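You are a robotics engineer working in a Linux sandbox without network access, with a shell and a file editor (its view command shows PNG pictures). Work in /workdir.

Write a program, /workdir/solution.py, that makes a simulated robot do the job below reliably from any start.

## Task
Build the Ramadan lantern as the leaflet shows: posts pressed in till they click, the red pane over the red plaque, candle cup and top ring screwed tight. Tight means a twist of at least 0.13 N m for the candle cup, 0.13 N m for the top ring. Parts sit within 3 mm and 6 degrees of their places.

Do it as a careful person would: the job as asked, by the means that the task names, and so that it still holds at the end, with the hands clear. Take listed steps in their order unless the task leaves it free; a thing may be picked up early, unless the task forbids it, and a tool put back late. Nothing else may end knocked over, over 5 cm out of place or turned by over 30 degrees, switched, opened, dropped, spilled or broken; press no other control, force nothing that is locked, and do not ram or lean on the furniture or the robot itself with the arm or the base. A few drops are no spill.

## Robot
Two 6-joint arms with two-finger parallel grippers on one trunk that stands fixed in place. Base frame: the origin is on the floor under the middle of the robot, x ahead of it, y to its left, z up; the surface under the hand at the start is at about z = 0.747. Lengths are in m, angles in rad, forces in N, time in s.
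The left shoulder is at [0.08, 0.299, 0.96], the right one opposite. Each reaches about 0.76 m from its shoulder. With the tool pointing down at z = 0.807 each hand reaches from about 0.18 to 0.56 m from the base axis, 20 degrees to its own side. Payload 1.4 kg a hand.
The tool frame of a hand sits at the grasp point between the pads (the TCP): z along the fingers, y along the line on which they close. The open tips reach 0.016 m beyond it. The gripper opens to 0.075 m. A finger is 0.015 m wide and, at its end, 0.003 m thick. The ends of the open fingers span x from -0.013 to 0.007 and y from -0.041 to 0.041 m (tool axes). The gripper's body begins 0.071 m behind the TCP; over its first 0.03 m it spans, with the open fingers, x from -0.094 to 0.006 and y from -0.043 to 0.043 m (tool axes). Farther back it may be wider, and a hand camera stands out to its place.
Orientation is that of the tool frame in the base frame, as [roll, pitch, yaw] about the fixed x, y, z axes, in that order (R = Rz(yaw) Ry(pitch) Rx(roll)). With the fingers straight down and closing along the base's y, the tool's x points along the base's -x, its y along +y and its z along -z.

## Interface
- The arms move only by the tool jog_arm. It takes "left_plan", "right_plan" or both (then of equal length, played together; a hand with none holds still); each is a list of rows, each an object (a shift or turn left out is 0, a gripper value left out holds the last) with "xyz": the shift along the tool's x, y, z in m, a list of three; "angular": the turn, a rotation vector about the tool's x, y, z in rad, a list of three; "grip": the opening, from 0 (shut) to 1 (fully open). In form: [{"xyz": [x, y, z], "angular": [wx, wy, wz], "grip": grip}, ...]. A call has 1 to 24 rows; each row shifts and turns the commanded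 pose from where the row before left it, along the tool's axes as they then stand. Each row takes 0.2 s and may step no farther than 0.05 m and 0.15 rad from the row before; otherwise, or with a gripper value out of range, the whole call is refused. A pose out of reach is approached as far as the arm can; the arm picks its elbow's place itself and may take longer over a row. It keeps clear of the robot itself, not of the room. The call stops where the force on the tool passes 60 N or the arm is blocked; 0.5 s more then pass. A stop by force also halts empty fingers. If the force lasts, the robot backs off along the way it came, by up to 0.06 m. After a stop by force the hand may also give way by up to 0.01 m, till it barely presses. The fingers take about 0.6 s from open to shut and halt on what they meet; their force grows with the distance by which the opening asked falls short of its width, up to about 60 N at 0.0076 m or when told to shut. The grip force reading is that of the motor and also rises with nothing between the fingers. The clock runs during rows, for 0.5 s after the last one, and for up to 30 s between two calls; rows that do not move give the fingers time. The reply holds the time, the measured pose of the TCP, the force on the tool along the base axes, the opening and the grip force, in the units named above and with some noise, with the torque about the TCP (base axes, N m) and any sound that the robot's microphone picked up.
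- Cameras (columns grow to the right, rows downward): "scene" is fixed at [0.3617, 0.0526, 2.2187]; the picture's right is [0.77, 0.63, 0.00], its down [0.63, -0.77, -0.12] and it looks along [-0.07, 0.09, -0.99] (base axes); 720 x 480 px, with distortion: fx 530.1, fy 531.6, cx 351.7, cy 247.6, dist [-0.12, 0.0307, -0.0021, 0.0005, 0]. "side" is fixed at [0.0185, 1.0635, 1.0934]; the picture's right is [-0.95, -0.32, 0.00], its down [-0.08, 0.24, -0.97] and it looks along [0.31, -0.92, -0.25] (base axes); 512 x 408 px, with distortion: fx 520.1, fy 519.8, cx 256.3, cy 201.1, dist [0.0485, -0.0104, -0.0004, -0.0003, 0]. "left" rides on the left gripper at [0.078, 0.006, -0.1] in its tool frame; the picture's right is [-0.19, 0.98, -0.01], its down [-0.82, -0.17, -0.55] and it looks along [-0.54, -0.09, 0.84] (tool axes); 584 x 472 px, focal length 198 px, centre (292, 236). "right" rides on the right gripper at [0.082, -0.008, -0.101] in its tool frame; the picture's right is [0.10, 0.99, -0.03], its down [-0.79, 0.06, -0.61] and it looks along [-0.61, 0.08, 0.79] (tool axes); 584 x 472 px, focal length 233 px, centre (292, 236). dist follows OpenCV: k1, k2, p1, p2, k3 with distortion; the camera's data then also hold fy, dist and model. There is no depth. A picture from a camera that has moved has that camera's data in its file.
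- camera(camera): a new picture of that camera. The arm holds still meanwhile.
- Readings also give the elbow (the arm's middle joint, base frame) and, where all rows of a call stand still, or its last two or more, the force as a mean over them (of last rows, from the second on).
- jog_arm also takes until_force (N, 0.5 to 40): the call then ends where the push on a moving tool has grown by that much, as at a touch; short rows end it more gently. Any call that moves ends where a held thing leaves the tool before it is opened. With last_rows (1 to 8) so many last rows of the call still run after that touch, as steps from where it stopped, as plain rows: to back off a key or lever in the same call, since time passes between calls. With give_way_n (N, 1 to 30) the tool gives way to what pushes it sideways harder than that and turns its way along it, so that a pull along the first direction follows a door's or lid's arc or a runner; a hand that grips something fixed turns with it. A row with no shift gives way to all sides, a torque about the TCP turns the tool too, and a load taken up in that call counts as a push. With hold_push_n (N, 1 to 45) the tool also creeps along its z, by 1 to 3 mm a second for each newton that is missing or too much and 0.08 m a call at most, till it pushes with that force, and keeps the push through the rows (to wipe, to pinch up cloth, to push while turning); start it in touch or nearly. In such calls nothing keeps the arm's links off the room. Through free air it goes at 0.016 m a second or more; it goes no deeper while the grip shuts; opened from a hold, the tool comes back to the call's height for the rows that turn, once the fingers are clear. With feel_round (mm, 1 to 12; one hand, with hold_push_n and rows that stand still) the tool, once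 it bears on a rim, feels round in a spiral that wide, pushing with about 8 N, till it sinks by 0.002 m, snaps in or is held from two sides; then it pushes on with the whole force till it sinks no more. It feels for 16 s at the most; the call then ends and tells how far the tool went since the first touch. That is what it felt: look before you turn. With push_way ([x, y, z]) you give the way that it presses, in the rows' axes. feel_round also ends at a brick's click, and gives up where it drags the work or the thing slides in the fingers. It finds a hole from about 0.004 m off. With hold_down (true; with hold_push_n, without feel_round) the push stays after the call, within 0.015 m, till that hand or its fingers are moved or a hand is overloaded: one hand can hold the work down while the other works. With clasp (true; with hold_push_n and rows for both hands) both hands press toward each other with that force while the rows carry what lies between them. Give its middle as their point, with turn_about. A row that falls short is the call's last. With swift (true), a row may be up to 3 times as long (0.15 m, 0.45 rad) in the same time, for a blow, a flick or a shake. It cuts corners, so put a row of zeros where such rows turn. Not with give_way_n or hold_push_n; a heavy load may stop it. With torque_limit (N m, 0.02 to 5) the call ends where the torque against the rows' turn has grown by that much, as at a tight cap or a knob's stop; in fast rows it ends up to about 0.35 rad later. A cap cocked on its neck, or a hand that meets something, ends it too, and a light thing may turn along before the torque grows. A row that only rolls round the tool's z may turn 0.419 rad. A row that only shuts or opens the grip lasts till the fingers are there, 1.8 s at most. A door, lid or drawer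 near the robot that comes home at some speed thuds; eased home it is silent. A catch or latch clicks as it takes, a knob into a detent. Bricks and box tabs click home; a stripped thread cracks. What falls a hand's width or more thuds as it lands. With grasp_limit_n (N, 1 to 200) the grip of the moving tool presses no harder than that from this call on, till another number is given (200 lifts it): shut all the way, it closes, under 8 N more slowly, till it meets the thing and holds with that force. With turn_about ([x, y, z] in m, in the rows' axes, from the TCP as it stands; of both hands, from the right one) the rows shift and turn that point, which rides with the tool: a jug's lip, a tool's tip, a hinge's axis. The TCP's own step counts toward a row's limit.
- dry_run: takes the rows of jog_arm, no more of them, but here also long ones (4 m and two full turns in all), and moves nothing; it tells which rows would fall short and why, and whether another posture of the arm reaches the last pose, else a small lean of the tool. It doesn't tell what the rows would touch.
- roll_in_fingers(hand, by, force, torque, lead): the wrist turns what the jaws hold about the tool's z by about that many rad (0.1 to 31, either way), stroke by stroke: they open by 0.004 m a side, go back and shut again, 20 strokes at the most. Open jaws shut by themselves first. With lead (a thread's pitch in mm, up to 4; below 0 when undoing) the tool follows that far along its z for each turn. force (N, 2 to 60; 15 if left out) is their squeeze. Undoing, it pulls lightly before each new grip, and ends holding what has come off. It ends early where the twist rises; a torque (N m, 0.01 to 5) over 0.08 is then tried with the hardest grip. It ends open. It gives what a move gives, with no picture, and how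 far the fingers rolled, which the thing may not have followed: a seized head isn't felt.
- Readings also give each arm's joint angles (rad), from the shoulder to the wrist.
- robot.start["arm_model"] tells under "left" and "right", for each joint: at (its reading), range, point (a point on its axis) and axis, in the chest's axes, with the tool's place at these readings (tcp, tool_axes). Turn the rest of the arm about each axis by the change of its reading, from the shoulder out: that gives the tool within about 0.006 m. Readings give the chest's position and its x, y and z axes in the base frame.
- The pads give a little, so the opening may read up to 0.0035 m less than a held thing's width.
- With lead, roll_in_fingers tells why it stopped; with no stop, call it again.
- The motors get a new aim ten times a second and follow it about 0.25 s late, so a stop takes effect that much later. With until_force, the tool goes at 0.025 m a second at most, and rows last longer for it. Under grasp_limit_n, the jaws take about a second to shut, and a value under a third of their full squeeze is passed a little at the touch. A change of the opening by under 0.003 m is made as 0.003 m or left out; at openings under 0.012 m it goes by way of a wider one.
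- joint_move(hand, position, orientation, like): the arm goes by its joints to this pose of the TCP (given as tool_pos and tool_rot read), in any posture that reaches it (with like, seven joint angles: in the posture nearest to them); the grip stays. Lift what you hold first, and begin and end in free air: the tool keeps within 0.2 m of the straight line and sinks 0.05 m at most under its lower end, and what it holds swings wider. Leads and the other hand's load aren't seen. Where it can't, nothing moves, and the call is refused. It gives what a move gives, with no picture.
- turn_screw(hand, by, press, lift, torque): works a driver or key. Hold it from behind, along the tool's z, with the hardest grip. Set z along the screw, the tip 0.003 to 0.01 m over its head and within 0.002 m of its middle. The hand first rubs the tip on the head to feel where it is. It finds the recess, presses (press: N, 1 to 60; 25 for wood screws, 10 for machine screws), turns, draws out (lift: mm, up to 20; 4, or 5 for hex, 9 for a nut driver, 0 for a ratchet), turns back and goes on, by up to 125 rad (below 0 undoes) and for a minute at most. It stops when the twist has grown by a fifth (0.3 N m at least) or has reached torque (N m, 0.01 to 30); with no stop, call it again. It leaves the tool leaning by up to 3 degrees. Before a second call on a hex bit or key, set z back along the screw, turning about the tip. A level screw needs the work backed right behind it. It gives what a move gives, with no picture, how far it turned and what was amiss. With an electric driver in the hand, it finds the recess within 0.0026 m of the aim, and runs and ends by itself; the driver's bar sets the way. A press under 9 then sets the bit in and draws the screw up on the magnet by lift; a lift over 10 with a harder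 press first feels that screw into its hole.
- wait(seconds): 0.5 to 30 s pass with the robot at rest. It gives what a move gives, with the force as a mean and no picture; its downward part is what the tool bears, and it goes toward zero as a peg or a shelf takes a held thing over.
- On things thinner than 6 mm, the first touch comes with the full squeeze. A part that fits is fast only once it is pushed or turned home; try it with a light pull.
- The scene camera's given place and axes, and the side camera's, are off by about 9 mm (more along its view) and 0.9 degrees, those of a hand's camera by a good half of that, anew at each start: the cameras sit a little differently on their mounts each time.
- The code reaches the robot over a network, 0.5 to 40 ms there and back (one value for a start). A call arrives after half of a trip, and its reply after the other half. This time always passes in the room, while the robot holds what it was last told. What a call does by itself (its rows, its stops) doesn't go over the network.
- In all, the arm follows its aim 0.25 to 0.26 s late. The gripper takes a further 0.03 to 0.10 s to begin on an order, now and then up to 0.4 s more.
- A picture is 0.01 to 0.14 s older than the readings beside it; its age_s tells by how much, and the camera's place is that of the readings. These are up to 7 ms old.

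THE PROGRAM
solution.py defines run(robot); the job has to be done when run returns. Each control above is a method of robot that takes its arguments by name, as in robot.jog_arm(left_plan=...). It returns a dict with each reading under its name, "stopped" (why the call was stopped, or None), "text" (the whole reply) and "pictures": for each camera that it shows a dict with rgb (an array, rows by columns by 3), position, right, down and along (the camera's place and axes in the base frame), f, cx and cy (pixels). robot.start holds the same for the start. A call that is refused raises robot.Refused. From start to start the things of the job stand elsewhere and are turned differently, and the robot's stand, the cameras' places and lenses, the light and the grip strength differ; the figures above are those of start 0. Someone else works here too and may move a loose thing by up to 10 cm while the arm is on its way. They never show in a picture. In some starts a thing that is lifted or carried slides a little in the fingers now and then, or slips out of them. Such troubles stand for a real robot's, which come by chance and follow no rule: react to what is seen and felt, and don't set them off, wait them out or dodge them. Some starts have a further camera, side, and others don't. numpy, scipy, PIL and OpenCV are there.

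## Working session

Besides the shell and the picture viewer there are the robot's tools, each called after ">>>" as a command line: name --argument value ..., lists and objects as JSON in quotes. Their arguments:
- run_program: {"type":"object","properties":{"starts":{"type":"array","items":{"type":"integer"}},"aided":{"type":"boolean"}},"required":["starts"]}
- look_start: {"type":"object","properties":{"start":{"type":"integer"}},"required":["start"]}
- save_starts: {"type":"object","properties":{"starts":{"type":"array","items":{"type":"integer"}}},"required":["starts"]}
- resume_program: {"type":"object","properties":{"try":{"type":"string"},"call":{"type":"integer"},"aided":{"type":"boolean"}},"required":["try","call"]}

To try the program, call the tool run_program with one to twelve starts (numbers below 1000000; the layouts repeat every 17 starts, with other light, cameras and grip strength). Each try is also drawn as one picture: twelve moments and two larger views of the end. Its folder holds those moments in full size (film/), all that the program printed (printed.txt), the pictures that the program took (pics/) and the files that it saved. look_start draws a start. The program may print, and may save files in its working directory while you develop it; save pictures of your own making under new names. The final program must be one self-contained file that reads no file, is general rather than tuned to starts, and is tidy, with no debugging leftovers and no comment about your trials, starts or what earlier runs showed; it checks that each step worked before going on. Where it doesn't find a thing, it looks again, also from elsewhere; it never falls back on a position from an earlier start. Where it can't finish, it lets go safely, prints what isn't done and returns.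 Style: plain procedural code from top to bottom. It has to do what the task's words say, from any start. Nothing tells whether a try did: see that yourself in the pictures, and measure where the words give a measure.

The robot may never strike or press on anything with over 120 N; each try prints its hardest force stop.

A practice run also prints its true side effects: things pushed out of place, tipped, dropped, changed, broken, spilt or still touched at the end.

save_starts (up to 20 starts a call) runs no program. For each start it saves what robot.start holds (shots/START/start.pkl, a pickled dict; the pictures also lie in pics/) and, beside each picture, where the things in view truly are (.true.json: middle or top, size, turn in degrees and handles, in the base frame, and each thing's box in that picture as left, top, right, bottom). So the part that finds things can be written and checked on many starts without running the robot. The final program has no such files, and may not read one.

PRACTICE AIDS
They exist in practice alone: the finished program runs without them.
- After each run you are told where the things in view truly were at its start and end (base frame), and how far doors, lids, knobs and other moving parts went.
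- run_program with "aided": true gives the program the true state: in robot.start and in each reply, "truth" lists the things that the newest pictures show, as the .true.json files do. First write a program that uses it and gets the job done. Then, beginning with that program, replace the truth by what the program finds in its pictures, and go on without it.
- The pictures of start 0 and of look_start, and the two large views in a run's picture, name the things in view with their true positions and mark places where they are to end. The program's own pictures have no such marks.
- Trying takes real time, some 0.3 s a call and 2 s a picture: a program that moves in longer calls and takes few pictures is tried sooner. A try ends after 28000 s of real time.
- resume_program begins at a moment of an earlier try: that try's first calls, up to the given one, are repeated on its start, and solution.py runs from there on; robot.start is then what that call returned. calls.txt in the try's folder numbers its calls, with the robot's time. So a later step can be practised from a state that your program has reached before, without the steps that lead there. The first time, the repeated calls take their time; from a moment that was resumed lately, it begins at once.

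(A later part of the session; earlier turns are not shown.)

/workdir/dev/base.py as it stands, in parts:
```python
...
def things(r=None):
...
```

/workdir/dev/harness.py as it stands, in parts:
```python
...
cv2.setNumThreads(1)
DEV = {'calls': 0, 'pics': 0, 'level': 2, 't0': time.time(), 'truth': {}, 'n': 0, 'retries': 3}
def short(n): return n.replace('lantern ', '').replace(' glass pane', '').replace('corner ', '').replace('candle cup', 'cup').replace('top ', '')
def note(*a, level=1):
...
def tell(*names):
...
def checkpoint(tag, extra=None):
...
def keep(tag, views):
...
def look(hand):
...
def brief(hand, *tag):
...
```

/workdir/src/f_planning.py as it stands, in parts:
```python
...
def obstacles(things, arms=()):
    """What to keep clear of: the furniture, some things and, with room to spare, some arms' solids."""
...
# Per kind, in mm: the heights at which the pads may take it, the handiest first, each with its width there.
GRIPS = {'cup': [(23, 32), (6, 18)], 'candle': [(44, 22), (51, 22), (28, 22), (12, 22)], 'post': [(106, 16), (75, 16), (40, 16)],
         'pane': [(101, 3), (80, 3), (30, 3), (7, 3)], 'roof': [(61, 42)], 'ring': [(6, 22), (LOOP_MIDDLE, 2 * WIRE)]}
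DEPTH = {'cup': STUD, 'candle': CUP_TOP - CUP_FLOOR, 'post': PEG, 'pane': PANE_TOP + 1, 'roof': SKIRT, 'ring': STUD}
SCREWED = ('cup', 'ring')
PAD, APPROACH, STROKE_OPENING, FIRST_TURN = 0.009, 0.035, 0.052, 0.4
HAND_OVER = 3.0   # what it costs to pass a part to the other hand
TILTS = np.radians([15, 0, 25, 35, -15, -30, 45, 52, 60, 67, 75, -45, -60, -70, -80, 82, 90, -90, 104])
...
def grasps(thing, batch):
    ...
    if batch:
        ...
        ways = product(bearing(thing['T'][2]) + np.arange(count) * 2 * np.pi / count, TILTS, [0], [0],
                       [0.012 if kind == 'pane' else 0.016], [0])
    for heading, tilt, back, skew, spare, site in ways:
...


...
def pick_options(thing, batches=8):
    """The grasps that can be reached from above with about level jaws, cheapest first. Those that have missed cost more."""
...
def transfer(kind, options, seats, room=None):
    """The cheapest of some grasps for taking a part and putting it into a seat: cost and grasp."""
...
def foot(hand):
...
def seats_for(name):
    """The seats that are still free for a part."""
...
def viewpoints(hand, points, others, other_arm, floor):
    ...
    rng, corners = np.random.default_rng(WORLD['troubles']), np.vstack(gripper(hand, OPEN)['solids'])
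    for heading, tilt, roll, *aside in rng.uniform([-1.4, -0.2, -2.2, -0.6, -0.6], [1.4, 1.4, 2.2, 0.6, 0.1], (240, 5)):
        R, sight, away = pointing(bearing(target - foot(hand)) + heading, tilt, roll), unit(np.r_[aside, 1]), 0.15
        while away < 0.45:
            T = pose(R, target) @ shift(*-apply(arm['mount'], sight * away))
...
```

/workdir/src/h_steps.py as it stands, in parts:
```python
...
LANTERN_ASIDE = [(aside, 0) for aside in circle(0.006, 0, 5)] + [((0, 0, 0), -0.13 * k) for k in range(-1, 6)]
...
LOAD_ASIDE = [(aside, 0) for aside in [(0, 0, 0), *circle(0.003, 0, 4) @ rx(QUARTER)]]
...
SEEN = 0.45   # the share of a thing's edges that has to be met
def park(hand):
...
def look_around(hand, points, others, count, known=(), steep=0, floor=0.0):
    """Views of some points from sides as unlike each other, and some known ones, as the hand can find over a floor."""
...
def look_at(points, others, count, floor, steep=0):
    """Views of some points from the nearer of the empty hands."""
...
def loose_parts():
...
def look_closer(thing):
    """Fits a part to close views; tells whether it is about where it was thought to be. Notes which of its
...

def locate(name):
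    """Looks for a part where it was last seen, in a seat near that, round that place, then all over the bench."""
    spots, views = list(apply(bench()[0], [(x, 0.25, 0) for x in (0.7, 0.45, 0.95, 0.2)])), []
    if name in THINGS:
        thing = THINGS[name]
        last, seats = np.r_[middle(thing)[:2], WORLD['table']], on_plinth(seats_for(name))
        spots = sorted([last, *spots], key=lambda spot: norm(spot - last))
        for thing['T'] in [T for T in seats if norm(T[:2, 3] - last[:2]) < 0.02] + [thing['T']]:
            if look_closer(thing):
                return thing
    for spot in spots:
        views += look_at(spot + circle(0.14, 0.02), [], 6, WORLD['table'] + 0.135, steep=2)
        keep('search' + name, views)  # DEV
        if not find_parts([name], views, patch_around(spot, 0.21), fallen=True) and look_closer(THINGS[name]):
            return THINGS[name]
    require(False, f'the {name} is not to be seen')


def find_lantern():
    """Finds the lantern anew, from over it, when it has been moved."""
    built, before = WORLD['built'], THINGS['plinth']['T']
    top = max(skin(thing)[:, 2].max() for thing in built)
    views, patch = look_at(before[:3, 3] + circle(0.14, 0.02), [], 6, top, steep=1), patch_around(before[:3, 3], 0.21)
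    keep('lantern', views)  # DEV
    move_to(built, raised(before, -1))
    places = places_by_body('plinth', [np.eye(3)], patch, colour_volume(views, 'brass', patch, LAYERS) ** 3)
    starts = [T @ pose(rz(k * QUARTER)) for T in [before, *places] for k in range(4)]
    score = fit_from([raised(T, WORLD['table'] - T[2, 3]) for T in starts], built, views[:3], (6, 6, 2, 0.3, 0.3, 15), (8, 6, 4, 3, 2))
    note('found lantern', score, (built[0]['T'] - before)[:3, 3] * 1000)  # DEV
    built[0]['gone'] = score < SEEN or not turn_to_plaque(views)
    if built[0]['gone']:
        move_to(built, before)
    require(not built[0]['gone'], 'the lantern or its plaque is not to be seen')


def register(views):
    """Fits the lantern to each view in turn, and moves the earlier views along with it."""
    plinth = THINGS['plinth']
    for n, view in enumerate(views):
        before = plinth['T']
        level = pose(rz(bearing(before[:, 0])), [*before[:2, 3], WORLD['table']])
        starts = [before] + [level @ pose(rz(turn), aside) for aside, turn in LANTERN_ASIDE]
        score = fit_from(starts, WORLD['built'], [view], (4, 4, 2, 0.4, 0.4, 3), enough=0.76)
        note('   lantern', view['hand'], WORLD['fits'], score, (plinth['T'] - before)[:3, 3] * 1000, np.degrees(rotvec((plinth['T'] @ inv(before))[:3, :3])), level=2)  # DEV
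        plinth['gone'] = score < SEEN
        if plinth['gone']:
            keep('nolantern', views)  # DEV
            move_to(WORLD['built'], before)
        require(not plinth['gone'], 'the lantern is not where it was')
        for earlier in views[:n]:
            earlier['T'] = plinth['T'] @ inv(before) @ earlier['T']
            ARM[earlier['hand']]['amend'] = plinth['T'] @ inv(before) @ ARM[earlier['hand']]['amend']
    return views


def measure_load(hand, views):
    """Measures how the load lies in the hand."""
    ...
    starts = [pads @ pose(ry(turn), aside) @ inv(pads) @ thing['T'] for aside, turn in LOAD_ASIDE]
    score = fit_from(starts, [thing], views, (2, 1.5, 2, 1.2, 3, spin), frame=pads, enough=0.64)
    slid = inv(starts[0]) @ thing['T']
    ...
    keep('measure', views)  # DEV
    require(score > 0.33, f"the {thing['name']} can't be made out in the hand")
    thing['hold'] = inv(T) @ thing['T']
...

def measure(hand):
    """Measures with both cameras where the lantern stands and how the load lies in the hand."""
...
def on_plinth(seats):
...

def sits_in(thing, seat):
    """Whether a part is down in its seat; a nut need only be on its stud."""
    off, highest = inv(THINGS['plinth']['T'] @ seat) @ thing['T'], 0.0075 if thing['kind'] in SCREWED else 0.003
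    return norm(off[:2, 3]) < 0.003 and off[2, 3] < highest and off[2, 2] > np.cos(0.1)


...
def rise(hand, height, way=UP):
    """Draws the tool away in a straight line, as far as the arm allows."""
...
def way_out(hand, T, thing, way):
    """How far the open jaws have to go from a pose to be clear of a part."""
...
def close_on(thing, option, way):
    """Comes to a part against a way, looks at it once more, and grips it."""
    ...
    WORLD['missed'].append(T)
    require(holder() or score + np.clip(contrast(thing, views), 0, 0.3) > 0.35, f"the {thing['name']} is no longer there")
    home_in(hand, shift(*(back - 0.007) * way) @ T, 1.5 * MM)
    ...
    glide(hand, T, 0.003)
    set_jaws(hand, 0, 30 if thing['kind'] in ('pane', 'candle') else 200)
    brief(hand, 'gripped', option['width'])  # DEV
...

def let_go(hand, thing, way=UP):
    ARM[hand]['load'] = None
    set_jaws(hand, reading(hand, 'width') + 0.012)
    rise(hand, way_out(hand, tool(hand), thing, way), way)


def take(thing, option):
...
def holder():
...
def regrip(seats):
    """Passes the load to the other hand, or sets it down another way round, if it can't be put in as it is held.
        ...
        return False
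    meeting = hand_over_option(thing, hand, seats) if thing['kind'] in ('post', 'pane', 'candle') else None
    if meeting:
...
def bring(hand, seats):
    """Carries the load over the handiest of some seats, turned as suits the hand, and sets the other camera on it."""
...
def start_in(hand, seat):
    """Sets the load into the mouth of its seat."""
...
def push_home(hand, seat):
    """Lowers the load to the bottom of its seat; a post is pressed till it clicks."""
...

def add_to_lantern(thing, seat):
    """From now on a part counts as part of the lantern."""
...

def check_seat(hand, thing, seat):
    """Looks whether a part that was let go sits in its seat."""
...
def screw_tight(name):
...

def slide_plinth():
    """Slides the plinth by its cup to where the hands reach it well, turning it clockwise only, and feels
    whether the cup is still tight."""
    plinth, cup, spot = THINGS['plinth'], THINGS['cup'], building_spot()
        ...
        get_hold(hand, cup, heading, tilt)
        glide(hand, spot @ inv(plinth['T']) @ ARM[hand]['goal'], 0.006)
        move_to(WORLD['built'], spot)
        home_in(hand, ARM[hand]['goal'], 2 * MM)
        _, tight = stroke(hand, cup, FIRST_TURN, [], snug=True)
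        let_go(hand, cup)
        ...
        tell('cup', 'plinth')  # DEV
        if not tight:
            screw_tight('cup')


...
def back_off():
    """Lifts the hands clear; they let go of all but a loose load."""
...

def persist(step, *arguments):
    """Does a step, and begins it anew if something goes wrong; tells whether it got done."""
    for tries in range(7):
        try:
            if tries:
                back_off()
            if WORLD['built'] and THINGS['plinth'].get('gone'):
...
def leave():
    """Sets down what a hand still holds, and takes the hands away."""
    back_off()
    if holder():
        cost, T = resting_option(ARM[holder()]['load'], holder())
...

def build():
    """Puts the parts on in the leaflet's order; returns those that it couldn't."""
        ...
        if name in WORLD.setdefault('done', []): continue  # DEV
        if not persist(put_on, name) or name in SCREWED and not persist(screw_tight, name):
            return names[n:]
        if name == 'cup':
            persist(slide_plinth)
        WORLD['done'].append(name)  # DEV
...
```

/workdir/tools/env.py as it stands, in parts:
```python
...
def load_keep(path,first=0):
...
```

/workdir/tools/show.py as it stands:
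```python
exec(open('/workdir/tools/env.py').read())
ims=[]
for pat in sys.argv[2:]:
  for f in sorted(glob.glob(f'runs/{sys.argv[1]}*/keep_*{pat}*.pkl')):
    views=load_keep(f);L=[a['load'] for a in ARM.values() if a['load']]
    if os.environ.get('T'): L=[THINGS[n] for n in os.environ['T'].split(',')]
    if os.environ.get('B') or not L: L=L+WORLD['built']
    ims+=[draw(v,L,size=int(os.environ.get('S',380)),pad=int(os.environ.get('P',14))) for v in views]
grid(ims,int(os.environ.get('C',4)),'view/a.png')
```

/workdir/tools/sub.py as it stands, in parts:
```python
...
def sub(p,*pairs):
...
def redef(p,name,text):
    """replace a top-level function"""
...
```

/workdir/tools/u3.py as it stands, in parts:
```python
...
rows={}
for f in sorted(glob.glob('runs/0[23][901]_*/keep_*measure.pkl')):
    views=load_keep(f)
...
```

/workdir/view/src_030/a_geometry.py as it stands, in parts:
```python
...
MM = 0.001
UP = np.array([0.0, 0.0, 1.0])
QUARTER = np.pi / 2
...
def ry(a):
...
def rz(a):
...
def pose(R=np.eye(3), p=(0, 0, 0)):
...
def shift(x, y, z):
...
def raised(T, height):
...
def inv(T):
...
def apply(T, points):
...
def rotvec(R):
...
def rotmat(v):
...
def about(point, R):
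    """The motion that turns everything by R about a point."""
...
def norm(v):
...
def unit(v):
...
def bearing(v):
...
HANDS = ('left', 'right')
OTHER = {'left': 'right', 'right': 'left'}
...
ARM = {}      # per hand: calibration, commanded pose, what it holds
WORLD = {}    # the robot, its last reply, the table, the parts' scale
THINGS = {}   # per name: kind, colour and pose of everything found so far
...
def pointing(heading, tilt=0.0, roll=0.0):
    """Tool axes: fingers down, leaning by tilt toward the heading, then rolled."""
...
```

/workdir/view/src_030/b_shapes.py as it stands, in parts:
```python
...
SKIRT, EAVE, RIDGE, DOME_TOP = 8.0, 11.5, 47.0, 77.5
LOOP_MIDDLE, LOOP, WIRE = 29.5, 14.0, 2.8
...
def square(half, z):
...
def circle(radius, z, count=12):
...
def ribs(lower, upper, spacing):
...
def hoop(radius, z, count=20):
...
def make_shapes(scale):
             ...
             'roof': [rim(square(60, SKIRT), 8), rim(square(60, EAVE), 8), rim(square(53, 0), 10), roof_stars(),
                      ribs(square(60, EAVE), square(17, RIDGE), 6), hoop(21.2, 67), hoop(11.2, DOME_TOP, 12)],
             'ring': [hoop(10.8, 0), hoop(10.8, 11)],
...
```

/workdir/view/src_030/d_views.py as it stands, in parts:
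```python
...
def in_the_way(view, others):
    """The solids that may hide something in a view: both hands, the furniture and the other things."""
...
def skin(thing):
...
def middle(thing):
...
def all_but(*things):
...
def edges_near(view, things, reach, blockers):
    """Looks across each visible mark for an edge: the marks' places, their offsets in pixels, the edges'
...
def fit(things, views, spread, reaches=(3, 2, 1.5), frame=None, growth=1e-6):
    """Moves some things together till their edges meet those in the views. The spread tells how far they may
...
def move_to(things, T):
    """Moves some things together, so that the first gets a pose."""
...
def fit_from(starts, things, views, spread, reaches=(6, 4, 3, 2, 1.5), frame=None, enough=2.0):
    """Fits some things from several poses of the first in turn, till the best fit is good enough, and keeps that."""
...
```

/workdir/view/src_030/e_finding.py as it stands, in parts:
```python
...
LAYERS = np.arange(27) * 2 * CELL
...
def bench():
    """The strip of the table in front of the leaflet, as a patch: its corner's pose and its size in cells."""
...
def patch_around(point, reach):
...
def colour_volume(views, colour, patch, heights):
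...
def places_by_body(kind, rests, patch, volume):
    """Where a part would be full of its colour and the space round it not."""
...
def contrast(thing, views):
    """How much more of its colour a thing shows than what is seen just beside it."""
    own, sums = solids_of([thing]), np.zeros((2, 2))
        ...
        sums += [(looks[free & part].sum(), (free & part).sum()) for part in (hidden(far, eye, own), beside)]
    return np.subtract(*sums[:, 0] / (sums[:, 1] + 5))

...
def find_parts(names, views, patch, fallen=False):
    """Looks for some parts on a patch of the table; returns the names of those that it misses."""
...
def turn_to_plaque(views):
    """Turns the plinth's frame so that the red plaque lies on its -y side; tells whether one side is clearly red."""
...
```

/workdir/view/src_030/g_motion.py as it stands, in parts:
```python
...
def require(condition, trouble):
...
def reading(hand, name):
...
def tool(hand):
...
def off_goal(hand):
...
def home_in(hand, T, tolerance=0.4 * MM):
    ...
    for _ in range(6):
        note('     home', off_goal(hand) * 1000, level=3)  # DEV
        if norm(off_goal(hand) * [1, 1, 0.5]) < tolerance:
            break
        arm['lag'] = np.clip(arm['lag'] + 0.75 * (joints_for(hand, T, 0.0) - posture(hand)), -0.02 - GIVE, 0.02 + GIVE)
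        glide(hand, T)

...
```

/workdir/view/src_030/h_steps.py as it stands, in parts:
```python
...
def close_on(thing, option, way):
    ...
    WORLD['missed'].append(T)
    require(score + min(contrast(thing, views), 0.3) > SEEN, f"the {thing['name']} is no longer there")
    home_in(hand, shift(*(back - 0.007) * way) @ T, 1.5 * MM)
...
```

```bash
cd /workdir; cat > tools/u4.py <<'E'
exec(open('/workdir/tools/env.py').read())
stat={}
for f in sorted(glob.glob('runs/0[23][901]_*/keep_*measure.pkl')+glob.glob('runs/0[23][901]_*/keep_*closer*.pkl')+glob.glob('runs/0[23][901]_*/keep_*stud*.pkl')):
    views=load_keep(f)
    L=[a['load'] for a in ARM.values() if a['load']]
    if 'closer' in f: n=f.split('closer')[1][:-4].replace('post','post ');L=[THINGS[n]]
    else: L=L+WORLD['built']
    for t in L:
      for v in views:
        e=edges_near(v,[t],1.5,in_the_way(v,all_but(t)))
        if e is None: continue
        p=apply(inv(t['T']),e[0])/WORLD['mm']
        for q,o,s in zip(p,e[1],e[2]):
            k=t['kind'];a,b=sorted(abs(q[:2]));r=norm(q[:2])
            if k=='roof':
                key=(round(q[2],1),round(b)) if q[2]<11.6 else 'rib' if abs(a-b)<0.01 and q[2]<47 else 'bigstar' if 26<q[2]<47 else 'star' if q[2]<47 else (round(q[2],1),round(r,1))
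            elif k=='post': key=(round(a),round(b)) if 12.1<q[2]<120 else ('z',round(q[2]),round(b,1))
            elif k=='plinth': key=(round(q[2]),round(b/20))
            elif k=='pane': key='side' if 1<q[2]<107 else round(q[2])
            elif k=='ring': key=('loop',bool(norm(q-[0,0,LOOP_MIDDLE])>LOOP)) if q[2]>15.5 else (round(q[2],1),round(r,1)) if abs(r-10.8)<0.01 else 'other'
            else: key=(round(q[2],1),round(r,1)) if k=='cup' or not 1<q[2]<57 else 'side'
            stat.setdefault(k,{}).setdefault(str(key).replace('np.float64','').replace(' ',''),[]).append(s*(abs(o)<0.7))
for k,S in stat.items(): print(k,'; '.join(f'{key} {np.mean(v):.2f}/{len(v)}' for key,v in sorted(S.items()) if len(v)>30))
E
python3 tools/u4.py; T=roof S=700 C=2 python3 tools/show.py 031_start35 closerroof 2>&1 | tail -3
```

```text
cup ((-0.0),(9.0)) 0.67/482; ((0.0),(9.0)) 0.70/3619; ((14.0),(16.0)) 0.71/5203; ((16.6),(16.0)) 0.85/924; ((19.1),(16.0)) 0.86/913; ((2.3),(9.0)) 0.84/399; ((21.7),(16.0)) 0.80/914; ((24.3),(16.0)) 0.79/912; ((26.9),(16.0)) 0.77/913; ((29.4),(16.0)) 0.76/915; ((32.0),(12.5)) 0.58/7393; ((32.0),(16.0)) 0.69/10941; ((4.7),(9.0)) 0.80/339; ((7.0),(9.0)) 0.90/233; ((9.3),(9.0)) 0.65/147
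plinth (2,3) 0.81/9401; (20,2) 0.81/12269; (20,3) 0.90/29760; (22,0) 0.65/80; (25,0) 0.67/92; (27,0) 0.69/40; (8,3) 0.83/4858
candle ((-0.0),(11.0)) 0.60/110; ((0.0),(11.0)) 0.66/451; ((58.0),(11.0)) 0.71/7478; side 0.87/10782
post ('z',0,(3.5)) 0.71/97; ('z',10,(4.5)) 0.55/172; ('z',12,(8.0)) 0.62/8806; ('z',121,(4.0)) 0.69/8983; ('z',121,(7.0)) 0.70/8695; ('z',3,(4.5)) 0.51/602; ('z',5,(4.5)) 0.51/663; ('z',8,(4.5)) 0.53/409; (2,8) 0.83/34022; (8,8) 0.85/59434
pane 0 0.77/6037; 108 0.70/13426; side 0.80/14444
roof ((-0.0),53) 0.45/88; ((0.0),53) 0.38/624; ((11.5),60) 0.68/6841; ((48.7),(15.7)) 0.35/113; ((50.3),(15.7)) 0.11/105; ((52.8),(17.5)) 0.41/108; ((53.7),(19.4)) 0.50/111; ((57.0),(21.2)) 0.61/271; ((59.5),(21.2)) 0.64/265; ((62.0),(21.2)) 0.62/263; ((64.5),(21.2)) 0.64/261; ((67.0),(21.2)) 0.37/2053; ((68.7),(19.5)) 0.70/182; ((68.8),(19.5)) 0.77/73; ((70.5),(17.9)) 0.71/263; ((72.2),(16.2)) 0.57/140; ((72.3),(16.2)) 0.58/119; ((74.0),(14.5)) 0.76/207; ((75.7),(12.9)) 0.75/117; ((75.8),(12.9)) 0.71/89; ((77.5),(11.2)) 0.63/1385; ((8.0),60) 0.66/4113; ((80.0),(3.0)) 0.69/171; ((82.5),(3.0)) 0.62/180; ((85.0),(3.0)) 0.65/170; bigstar 0.68/4796; rib 0.66/6281; star 0.58/10012
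ring ('loop',False) 0.60/2298; ('loop',True) 0.57/2456; ((-0.0),(10.8)) 0.63/242; ((0.0),(10.8)) 0.66/1263; ((11.0),(10.8)) 0.52/1650; ((2.2),(10.8)) 0.77/187; ((4.4),(10.8)) 0.80/185; ((6.6),(10.8)) 0.82/187; ((8.8),(10.8)) 0.82/186; other 0.44/443
```

View /workdir/view/a.png

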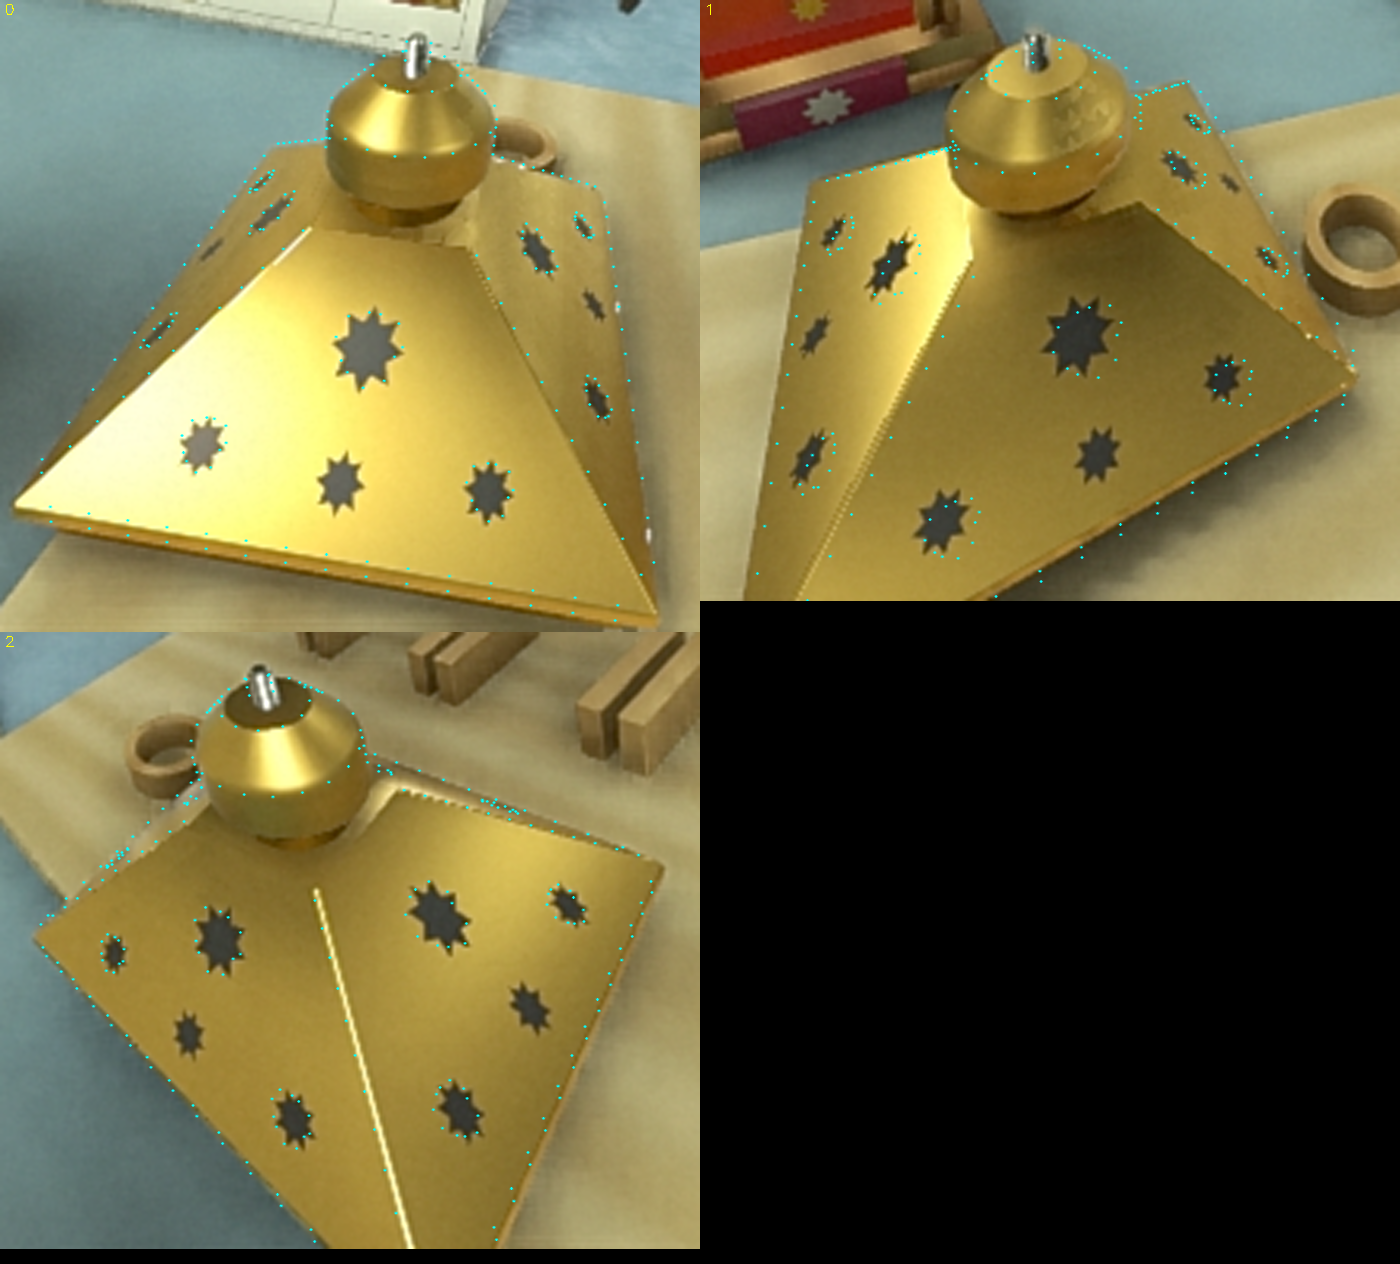

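```bash
cd /workdir; cp -r src view/src_031; cat tools/sub.py; cat > /tmp/e2.py <<'E'
import sys;sys.path.insert(0,'/workdir/tools');from sub import *
redef('d_','fit_from','''def fit_from(starts, things, views, spread, reaches=(6, 4, 3, 2, 1.5), frame=None, enough=2.0, bonus=lambda: 0):
    """Fits some things from several poses of the first in turn, till the best fit, with its bonus, is good enough,
    and keeps that."""
    best = (-np.inf, None)
    for tries, T in enumerate(starts):
        move_to(things, T)
        score = fit(things, views, spread, reaches, frame)[0] + bonus()
        best = max(best, (score, things[0]['T']), key=lambda pair: pair[0])
        if best[0] > enough - 0.012 * min(tries, 10):
            break
    move_to(things, best[1])
    WORLD['fits'] = tries  # DEV
    return best[0]
''')
sub('e_','''    """How much more of its colour a thing shows than what is seen just beside it."""''','''    """How much more of its colour a thing shows than what is seen just beside it, up to 0.3."""''',
"return np.subtract(*sums[:, 0] / (sums[:, 1] + 5))","return min(np.subtract(*sums[:, 0] / (sums[:, 1] + 5)), 0.3)",
"+ min(contrast(thing, views), 0.3)","+ contrast(thing, views)")
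sub('b_',"ribs(square(60, EAVE), square(17, RIDGE), 6), hoop(21.2, 67), hoop","ribs(square(60, EAVE), square(17, RIDGE), 6), hoop")
sub('f_',"""GRIPS = {'cup': [(23, 32), (6, 18)], 'candle': [(44, 22), (51, 22), (28, 22), (12, 22)], 'post': [(106, 16), (75, 16), (40, 16)],
         'pane': [(101, 3), (80, 3), (30, 3), (7, 3)], 'roof': [(61, 42)], 'ring': [(6, 22), (LOOP_MIDDLE, 2 * WIRE)]}""",
"""GRIPS = {'cup': [(23, 32), (6, 18)],
         'candle': [(35, 22), (49, 22), (25, 22), (12, 22)],
         'post': [(90, 16), (106, 16), (65, 16), (35, 16)],
         'pane': [(87, 3), (100, 3), (60, 3), (30, 3), (7, 3)],
         'roof': [(61, 42)],
         'ring': [(6, 22), (LOOP_MIDDLE, 2 * WIRE)]}""",
"SCREWED = ('cup', 'ring')","SCREWED, LONG = ('cup', 'ring'), ('candle', 'post', 'pane')",
"[0.012 if kind == 'pane' else 0.016], [0])","[0.012 if kind == 'pane' else 0.016], range(1 + (kind in LONG)))",
"""    for heading, tilt, roll, *aside in rng.uniform([-1.4, -0.2, -2.2, -0.6, -0.6], [1.4, 1.4, 2.2, 0.6, 0.1], (240, 5)):
        R, sight, away = pointing(bearing(target - foot(hand)) + heading, tilt, roll), unit(np.r_[aside, 1]), 0.15
        while away < 0.45:""",
"""    ways = rng.uniform([-1.4, -0.2, -2.2, -0.6, -0.6], [1.4, 1.4, 2.2, 0.6, 0.1], (1200, 5))
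    for n, (heading, tilt, roll, *aside) in enumerate(ways):
        R, sight, away = pointing(bearing(target - foot(hand)) + heading, tilt, roll), unit(np.r_[aside, 1]), 0.15
        while away < 0.45 and (n < 240 or sum(worth for worth, *_ in found) < 60):""")
sub('g_',"""            break
        arm['lag'] = np.clip""","""            break
        require(norm(off_goal(hand)) < 0.003 or norm(reading(hand, 'force')) < 14, f'the {hand} hand has met something')
        arm['lag'] = np.clip""","note('     home', off_goal(hand) * 1000, level=3)  # DEV","note('     home', off_goal(hand) * 1000, reading(hand, 'force'), level=2 if norm(reading(hand, 'force')) > 8 or _ == 5 else 3)  # DEV")
redef('h_','look_at','''def look_at(points, others, count, floor=0.0, steep=0):
    """Views of some points from the nearer of the empty hands."""
    hands = sorted((hand for hand in HANDS if not ARM[hand]['load']), key=lambda hand: norm(points.mean(0) - foot(hand)))
    park(OTHER[hands[0]])
    return look_around(hands[0], points, others, count, steep=steep, floor=floor)
''')
redef('h_','locate','''def locate(name):
    """Looks for a part where it was last seen, round that place, then all over the bench."""
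    spots, views = list(apply(bench()[0], [(x, 0.25, 0) for x in (0.7, 0.45, 0.95, 0.2)])), []
    if name in THINGS:
        last = np.r_[middle(THINGS[name])[:2], WORLD['table']]
        spots = sorted([last, *spots], key=lambda spot: norm(spot - last))
        if look_closer(THINGS[name]):
            return THINGS[name]
    for spot in spots:
        views += look_at(spot + circle(0.14, 0.02), [], 6, WORLD['table'] + 0.135, steep=2)
        keep('search' + name, views)  # DEV
        if not find_parts([name], views, patch_around(spot, 0.21), fallen=True) and look_closer(THINGS[name]):
            return THINGS[name]
    require(False, f'the {name} is not to be seen')
''')
redef('h_','find_lantern','''def find_lantern():
    """Finds the lantern anew, from over it, when it has been moved."""
    built, before = WORLD['built'], THINGS['plinth']['T']
    top = max(skin(thing)[:, 2].max() for thing in built)
    views = look_at(before[:3, 3] + circle(0.14, 0.02), [], 6, top, steep=1)
    keep('lantern', views)  # DEV
    move_to(built, raised(before, -1))
    patch = patch_around(before[:3, 3], 0.21)
    places = places_by_body('plinth', [np.eye(3)], patch, colour_volume(views, 'brass', patch, LAYERS) ** 3)
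    starts = [on_table(T) @ pose(rz(k * QUARTER)) for T in [before, *places] for k in range(4)]
    score = fit_from(starts, built, views[:3], (6, 6, 2, 0.3, 0.3, 15), (8, 6, 4, 3, 2),
                     bonus=lambda: 0.04 * (built[0]['T'][:3, 0] @ before[:3, 0] - 1))
    note('found lantern', score, (built[0]['T'] - before)[:3, 3] * 1000)  # DEV
    built[0]['gone'] = score < SEEN or not (turn_to_plaque(views) or built[0]['T'][:3, 0] @ before[:3, 0] > 0.9)
    if built[0]['gone']:
        move_to(built, before)
    require(not built[0]['gone'], 'the lantern or its plaque is not to be seen')
''')
redef('h_','register','''def register(views):
    """Fits the lantern to each view in turn, and moves the earlier views along with it."""
    plinth, built = THINGS['plinth'], WORLD['built']
    for n, view in enumerate(views):
        before, top = plinth['T'], middle(built[-1])
        starts = [before] + [on_table(before) @ pose(rz(turn), aside) for aside, turn in LANTERN_ASIDE]
        score = fit_from(starts, built, [view], (4, 4, 2, 0.4, 0.4, 3), enough=0.74,
                         bonus=lambda: np.interp(norm(middle(built[-1]) - top), [0.003, 0.013], [0, -0.15]))
        note('   lantern', view['hand'], WORLD['fits'], score, (plinth['T'] - before)[:3, 3] * 1000, np.degrees(rotvec((plinth['T'] @ inv(before))[:3, :3])), level=2)  # DEV
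        plinth['gone'] = score < SEEN - 0.03
        if plinth['gone']:
            move_to(built, before)
            keep('nolantern', views)  # DEV
        require(not plinth['gone'], 'the lantern is not where it was')
        for earlier in views[:n]:
            earlier['T'] = plinth['T'] @ inv(before) @ earlier['T']
        for hand in {earlier['hand'] for earlier in views[:n]} - {view['hand']}:
            ARM[hand]['amend'] = plinth['T'] @ inv(before) @ ARM[hand]['amend']
    return views
''')
sub('h_','def find_lantern():','''def on_table(T):
    return pose(rz(bearing(T[:, 0])), [*T[:2, 3], WORLD['table']])


def find_lantern():''',
"frame=pads, enough=0.64)","frame=pads, enough=0.86,\n                     bonus=lambda: contrast(thing, views) - 3 * norm((thing['T'] - starts[0])[:3, 3]))",
"require(score > 0.33,","require(score > 0.4,",
"score + np.clip(contrast(thing, views), 0, 0.3) > 0.35","score + max(contrast(thing, views), 0) > 0.35",
"30 if thing['kind'] in ('pane', 'candle') else 200","30 if thing['kind'] == 'candle' else 200",
"if thing['kind'] in ('post', 'pane', 'candle') else None","if thing['kind'] in LONG else None")
redef('h_','let_go','''def let_go(hand, thing, way=UP):
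    """Opens the jaws, wide where they have to pass the ring's loop, and draws them off a part."""
    ARM[hand]['load'] = None
    set_jaws(hand, STROKE_OPENING if thing['kind'] == 'ring' and thing['T'][2, 2] > 0.7 else reading(hand, 'width') + 0.012)
    rise(hand, way_out(hand, tool(hand), thing, way), way)
''')
redef('h_','sits_in','''def sits_in(thing, seat):
    """Whether a part is down in its seat; a nut need only be on its stud."""
    off, highest = inv(THINGS['plinth']['T'] @ seat) @ thing['T'], 0.0075 if thing['kind'] in SCREWED else 0.003
    return norm(off[:2, 3]) < 0.003 and off[2, 3] < highest and off[2, 2] > np.cos(0.1)
''')
redef('h_','check_seat','''def seen_in_seat(thing, seat, views):
    """Whether some views show a part in its seat. If so, and if it has clicked where it should, it counts as
    part of the lantern from now on."""
    before, nut = thing['T'], thing['kind'] in SCREWED
    register(views)
    starts = [seat @ pose(rz(k * np.pi / 6), 0.004 * UP) for k in range(6)] if nut else [seat]
    score = fit_from([before, *on_plinth(starts)], [thing], views, (2, 2, 4, 1.5, 1.5, 6)) + contrast(thing, views)
    off = inv(*on_plinth([seat])) @ thing['T']
    note('seated', thing['name'], score, off[:3, 3] * 1000, np.degrees(rotvec(off[:3, :3])))  # DEV
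    keep('seated' + thing['name'], views)  # DEV
    sits = norm(off[:2, 3]) < 0.003 and off[2, 3] < (0.0075 if nut else 0.003) and off[2, 2] > np.cos(0.1)
    if score < SEEN + 0.07 or not sits or thing['kind'] == 'post' and not thing['fast']:
        thing['T'] = before if score < SEEN + 0.07 else thing['T']
        return False
    thing['T'] = THINGS['plinth']['T'] @ seat @ (pose(rz(bearing(off[:, 0])), off[2, 3] * UP) if nut else pose())
    WORLD['built'].append(thing)
    return True


def left_in_seat(thing, seats):
    """Looks from all sides whether a part that left the hand near one of some seats sits in it."""
    for seat, T in zip(seats, on_plinth(seats)):
        if 'hold' in thing and norm((T - thing['T'])[:2, 3]) < 0.025:
            return seen_in_seat(thing, seat, look_at(skin({**thing, 'T': T})[::3], all_but(thing), 3))
    return False
''')
redef('h_','put_on','''def pick_up(name, seats):
    """Finds a part and takes it in the grasp that suits some seats best."""
    thing = locate(name)
    for other in loose_parts():
        if other.get('gone'):
            locate(other['name'])
    cost, option = transfer(thing['kind'], pick_options(thing), seats, obstacles(all_but(thing)))
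    require(cost < np.inf, f'no hand can take the {name}')
    note('option', cost, option['hand'], np.degrees(np.arccos(-option['at'][2, 2])), apply(option['at'], PAD * UP) / WORLD['mm'])  # DEV
    hand = option['hand']
    park(OTHER[hand])
    close_on(thing, option, UP)
    glide(hand, raised(ARM[hand]['goal'], 0.025), 0.004)
    rise(hand, 0.1)


def put_on(name):
    """Takes a part and puts it into its seat."""
    seats = seats_for(name)
    if not holder() and name in THINGS and left_in_seat(THINGS[name], seats):
        return
    for _ in range(4):
        if not holder():
            pick_up(name, on_plinth(seats))
        if not regrip(on_plinth(seats)):
            break
    hand, thing = holder(), THINGS[name]
    require(hand, f'no good grip on the {name} is found')
    seat = bring(hand, on_plinth(seats))
    checkpoint('over' + name, (hand, seat))  # DEV
    start_in(hand, seat)
    if name in SCREWED:
        thing['fast'] = True
        twist(hand, middle(thing), FIRST_TURN, 3)
        glide(hand, ARM[hand]['goal'])
    else:
        push_home(hand, seat)
    let_go(hand, thing)
    require(seen_in_seat(thing, seat, [look(OTHER[hand]), look(hand)]), f"the {name} doesn't seem to sit right")
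    tell(thing['kind'], name, 'plinth')  # DEV
''')
redef('h_','take','');redef('h_','sits_in','');redef('h_','add_to_lantern','')
sub('h_','''    """Slides the plinth by its cup to where the hands reach it well, turning it clockwise only, and feels
    whether the cup is still tight."""''','''    """Carries the plinth by its cup, just over the table, to where the hands reach it well. Turns it clockwise
    only, and feels whether the cup is still tight."""''',
"""        glide(hand, spot @ inv(plinth['T']) @ ARM[hand]['goal'], 0.006)
        move_to(WORLD['built'], spot)
        home_in(hand, ARM[hand]['goal'], 2 * MM)
""","""        at = inv(plinth['T']) @ ARM[hand]['goal']
        for T in (raised(plinth['T'], 0.008), raised(spot, 0.008), spot):
            glide(hand, T @ at, 0.006)
            move_to(WORLD['built'], on_table(tool(hand) @ inv(at)))
            brief(hand, 'carried', off_goal(hand) * 1000)  # DEV
""","def slide_plinth","def move_plinth","persist(slide_plinth)","persist(move_plinth, tries=2)",
"def persist(step, *arguments):","def persist(step, *arguments, tries=8):","""    for tries in range(7):
        try:
            if tries:
                back_off()""","""    for _ in range(tries):
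        try:
            back_off()""",
"""    \"\"\"Sets down what a hand still holds, and takes the hands away.\"\"\"
    back_off()
""","""    \"\"\"Sets down what a hand still holds, and takes the hands away.\"\"\"
""",
"        if not persist(put_on, name) or name in SCREWED and not persist(screw_tight, name):","        if not persist(mount, name):",
"def build():",'''def mount(name):
    WORLD['built'] = [thing for thing in WORLD['built'] if thing['name'] != name]
    put_on(name)
    if name in SCREWED:
        screw_tight(name)


def build():''')
E
python3 /tmp/e2.py; sed -i "s/'retries': 3/'retries': 5/" dev/harness.py; python3 tools/mk.py dev; grep -n -A14 "^def back_off" src/h_steps.py; grep -n -B4 -A4 "^def hand_over(" src/h_steps.py
```

```text
import glob
def sub(p,*pairs):
    p=glob.glob('/workdir/src/'+p+'*')[0];s=open(p).read()
    for a,b in zip(pairs[::2],pairs[1::2]):
        assert s.count(a)==1,(p,a,s.count(a));s=s.replace(a,b)
    open(p,'w').write(s)
def redef(p,name,text):
    """replace a top-level function"""
    import re
    p=glob.glob('/workdir/src/'+p+'*')[0];s=open(p).read()
    m=re.search(r'^def '+name+r'\(.*?(?=\n\n\n|\n*\Z)',s,re.S|re.M);assert m,name
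    s=s[:m.start()]+text.strip('\n')+s[m.end():] if text.strip() else s[:m.start()]+s[m.end()+3:]
    open(p,'w').write(s)
481:def back_off():
482-    """Lifts the hands clear; they let go of all but a loose load."""
483-    for hand in sorted(HANDS, key=lambda hand: bool(ARM[hand]['load'])):
484-        load, fingers = ARM[hand]['load'], apply(tool(hand), [PAD * UP])
485-        nearest = min(THINGS.values(), key=lambda thing: distance(fingers, solids_of([thing]))[0], default=None)
486-        if load and not load['fast']:
487-            rise(hand, max(skin(thing)[:, 2].max() for thing in WORLD['built']) + 0.03 - skin(load)[:, 2].min())
488-        elif nearest and distance(fingers, solids_of([nearest]))[0] < 0.025:
489-            let_go(hand, nearest, -tool(hand)[:3, 2] if nearest is ARM[OTHER[hand]]['load'] else UP)
490-
491-
492-def persist(step, *arguments, tries=8):
493-    """Does a step, and begins it anew if something goes wrong; tells whether it got done."""
494-    for _ in range(tries):
495-        try:
202-    set_jaws(hand, STROKE_OPENING if thing['kind'] == 'ring' and thing['T'][2, 2] > 0.7 else reading(hand, 'width') + 0.012)
203-    rise(hand, way_out(hand, tool(hand), thing, way), way)
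204-
205-
206:def hand_over(giver, option, T):
207-    """Holds the load out at a pose, where the other hand looks at it and takes it."""
208-    thing, taker = ARM[giver]['load'], option['hand']
209-    note('handover', giver, apply(option['at'], PAD * UP) * 1000, option['at'][:3, 2])  # DEV
210-    park(taker)
```

```bash
cd /workdir; cat > /tmp/e3.py <<'E'
import sys;sys.path.insert(0,'/workdir/tools');from sub import *
sub('h_',"""        if not tight:
            screw_tight('cup')
""","""        require(tight, 'the cup has come loose')
""","""        if not persist(mount, name):
            return names[n:]
        if name == 'cup':
            persist(move_plinth, tries=2)
""","""        done = persist(mount, name)
        if done and name == 'cup':
            done = persist(move_plinth, tries=2) or persist(mount, name)
        if not done:
            return names[n:]
""")
E
python3 /tmp/e3.py; cat > tools/u5.py <<'E'
exec(open('/workdir/tools/env.py').read())
def keep(*a): pass
rng=np.random.default_rng(int(sys.argv[1]));rows={}
F=sorted(glob.glob('runs/03*/keep_*measure.pkl'))
for f in F[int(sys.argv[1])::4]:
    if '37/keep_04[89]' in f or 'start37' in f and 480<int(f.split('keep_')[1][:4])<560: continue
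    views=load_keep(f)
    if len(views)!=2: continue
    hand=holder();t=ARM[hand]['load'];T=t['T'];G=tool(hand)
    slide=rng.uniform(5,18)*MM*(1 if t['kind'] in LONG else 0.5);turn=rng.normal(0,0.12)
    t['T']=about(apply(G,PAD*UP),rotmat(G[:3,1]*turn))@raised(T,slide)
    t0=time.time();msg=''
    try: measure_load(hand,views)
    except RuntimeError as e: msg=str(e)
    err=norm((t['T']-T)[:3,3])*1000
    rows.setdefault(t['kind'],[]).append(f"{err:.1f}"+('?' if 'made out' in msg else '')+(f"({slide*1000:.0f},{turn:.2f},{WORLD['fits']})" if err>2 else '')+(f"/{time.time()-t0:.0f}s" if time.time()-t0>3 else ''))
for k,r in rows.items(): print(k,' '.join(r))
E
python3 tools/u5.py 0 & python3 tools/u5.py 1; wait
```

```text
cup 0.5 0.4 0.3 0.7 0.0
candle 11.6(7,-0.16,6) 0.4/3s 11.4(12,0.01,7) 0.0
post 8.2(9,0.05,0) 13.1(16,0.07,0) 10.4(12,0.04,0) 4.4(7,0.03,0) 14.7(7,-0.13,4) 5.8(15,0.25,19) 11.5(15,-0.06,0) 18.7(16,0.11,3) 15.3(15,-0.10,3) 7.5(9,-0.06,0) 12.2(13,0.09,1) 13.2(18,0.03,0) 10.6(11,-0.04,0) 5.2(7,-0.00,0) 10.2(9,0.06,6) 5.0(7,0.03,0)
pane 8.3(15,0.07,2) 2.8(9,-0.02,0) 11.0(9,0.07,1) 1.0 21.8(17,0.08,9) 23.0(12,-0.20,7) 4.7(6,0.01,0) 16.0(16,-0.08,1) 13.3(15,-0.06,0) 0.6 17.0(16,-0.00,0) 9.2(10,0.09,1) 8.9(5,0.11,0) 17.4(17,-0.18,4) 0.2 22.2(10,-0.27,6) 12.8(13,0.00,0)
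roof 0.1 0.3 1.9 0.0
ring 2.2(7,-0.03,1) 2.0(6,0.12,0) 0.6 0.5 0.5
cup 0.4 0.2 0.1 0.5
candle 7.5(6,0.01,9) 0.2 10.5(13,0.09,10) 11.6(6,-0.06,102)/5s 0.4
post 16.7(16,0.04,0) 12.8(13,0.11,0) 17.8(12,-0.15,2) 16.1(18,-0.11,3) 12.8(14,0.03,0) 11.8(14,-0.03,0) 8.7(10,-0.04,0) 14.0(8,0.24,8) 3.2(6,0.16,9) 15.2(15,-0.14,6) 6.3(9,-0.03,0) 21.8(8,0.16,0) 0.4 7.6(10,-0.13,3) 14.0(14,0.08,1) 16.4(6,0.16,3)
pane 15.1(16,0.00,0) 16.6(16,-0.03,0) 16.9(14,-0.09,0) 0.3 8.6(12,0.04,0) 9.4(11,-0.02,0) 8.3(17,0.18,2) 16.5(16,0.08,0) 6.1(9,0.05,0) 15.5(11,0.08,1) 11.7(13,0.08,0) 10.1(11,-0.07,0) 13.3(11,0.07,0) 21.8(17,0.20,8) 0.1 18.7(18,-0.09,2)
roof 0.0 0.1 4.2(7,-0.16,10) 0.0 0.2
ring 1.4 1.2 0.4 1.7
```

```bash
cd /workdir; cat > /tmp/e3.py <<'E'
import sys;sys.path.insert(0,'/workdir/tools');from sub import *
redef('h_','measure_load','''def measure_load(hand, views):
    """Measures how the load lies in the hand. A slide along its length shows only at its ends, so each is tried."""
    thing, T = ARM[hand]['load'], tool(hand)
    before, across = thing['T'], unit(np.cross(T[:3, 1], thing['T'][:3, 2]))
    pads = pose(np.column_stack([across, T[:3, 1], np.cross(across, T[:3, 1])]), apply(T, PAD * UP))
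    spread = (2, 1.5, 2, 1.2, 3, 10 if thing['kind'] in ('ring', 'roof') else 1.2)

    def bonus():
        return contrast(thing, views) - 2 * norm((thing['T'] - before)[:3, 3])

    starts = [pads @ pose(ry(turn), aside) @ inv(pads) @ before for aside, turn in LOAD_ASIDE]
    fit_from(starts, [thing], views, spread, frame=pads, enough=0.88, bonus=bonus)
    fits = WORLD['fits']  # DEV
    starts = [thing['T'] @ shift(0, 0, along) for along in np.arange(-0.024, 0.013, 0.003)]
    score = fit_from(starts, [thing], views, spread, (3, 2, 1.5), pads, bonus=bonus)
    slid = inv(before) @ thing['T']
    note('   held', fits, score, slid[:3, 3] * 1000, np.degrees(rotvec(slid[:3, :3])), level=2)  # DEV
    keep('measure', views)  # DEV
    require(score > 0.4, f"the {thing['name']} can't be made out in the hand")
    thing['hold'] = inv(T) @ thing['T']
    require(norm(slid[:3, 3]) < 0.012 and slid[2, 2] > np.cos(0.15), f"the {thing['name']} has slid in the jaws")
''')
E
python3 /tmp/e3.py; python3 tools/u5.py 0 & python3 tools/u5.py 1; wait
```

```text
cup 0.4 0.1 0.3 0.5 0.1
candle 11.8(7,-0.16,12) 0.1/4s 0.0 0.5
post 8.1(9,0.05,12) 13.0(16,0.07,12) 0.1 0.5 16.2(7,-0.13,12) 0.2 0.1 14.8(16,0.11,12) 2.8(15,-0.10,12) 0.1 6.2(13,0.09,12) 0.2 0.1 11.0(7,-0.00,12) 0.1 0.1
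pane 0.4 0.1 0.1 1.0 5.5(17,0.08,12) 12.9(12,-0.20,12) 13.5(6,0.01,12) 0.3 0.5 0.1 0.0 5.3(10,0.09,12) 8.9(5,0.11,12) 17.4(17,-0.18,12) 0.1 25.3(10,-0.27,12) 0.0
roof 0.0 0.1 0.3 0.0
ring 0.5 2.0 0.7 0.2 0.4
cup 0.3 0.1 0.0 0.2
candle 7.5(6,0.01,12) 0.0 0.0 10.5(6,-0.06,12)/7s 0.6
post 3.0(16,0.04,12) 8.2(13,0.11,12) 15.4(12,-0.15,12) 0.8 1.0 0.1 0.2 11.8(8,0.24,12) 0.1 0.0 0.4 21.8(8,0.16,12) 0.3 1.4 0.0 19.0(6,0.16,12)
pane 0.2 0.2 1.9 0.2 8.6(12,0.04,12) 8.6(11,-0.02,12) 0.9 1.1 0.2 0.1 0.1 0.0 0.2 0.1 0.0 0.0
roof 0.0 0.1/4s 0.3/4s 0.0 0.1
ring 1.3 0.3 0.5 1.8
```

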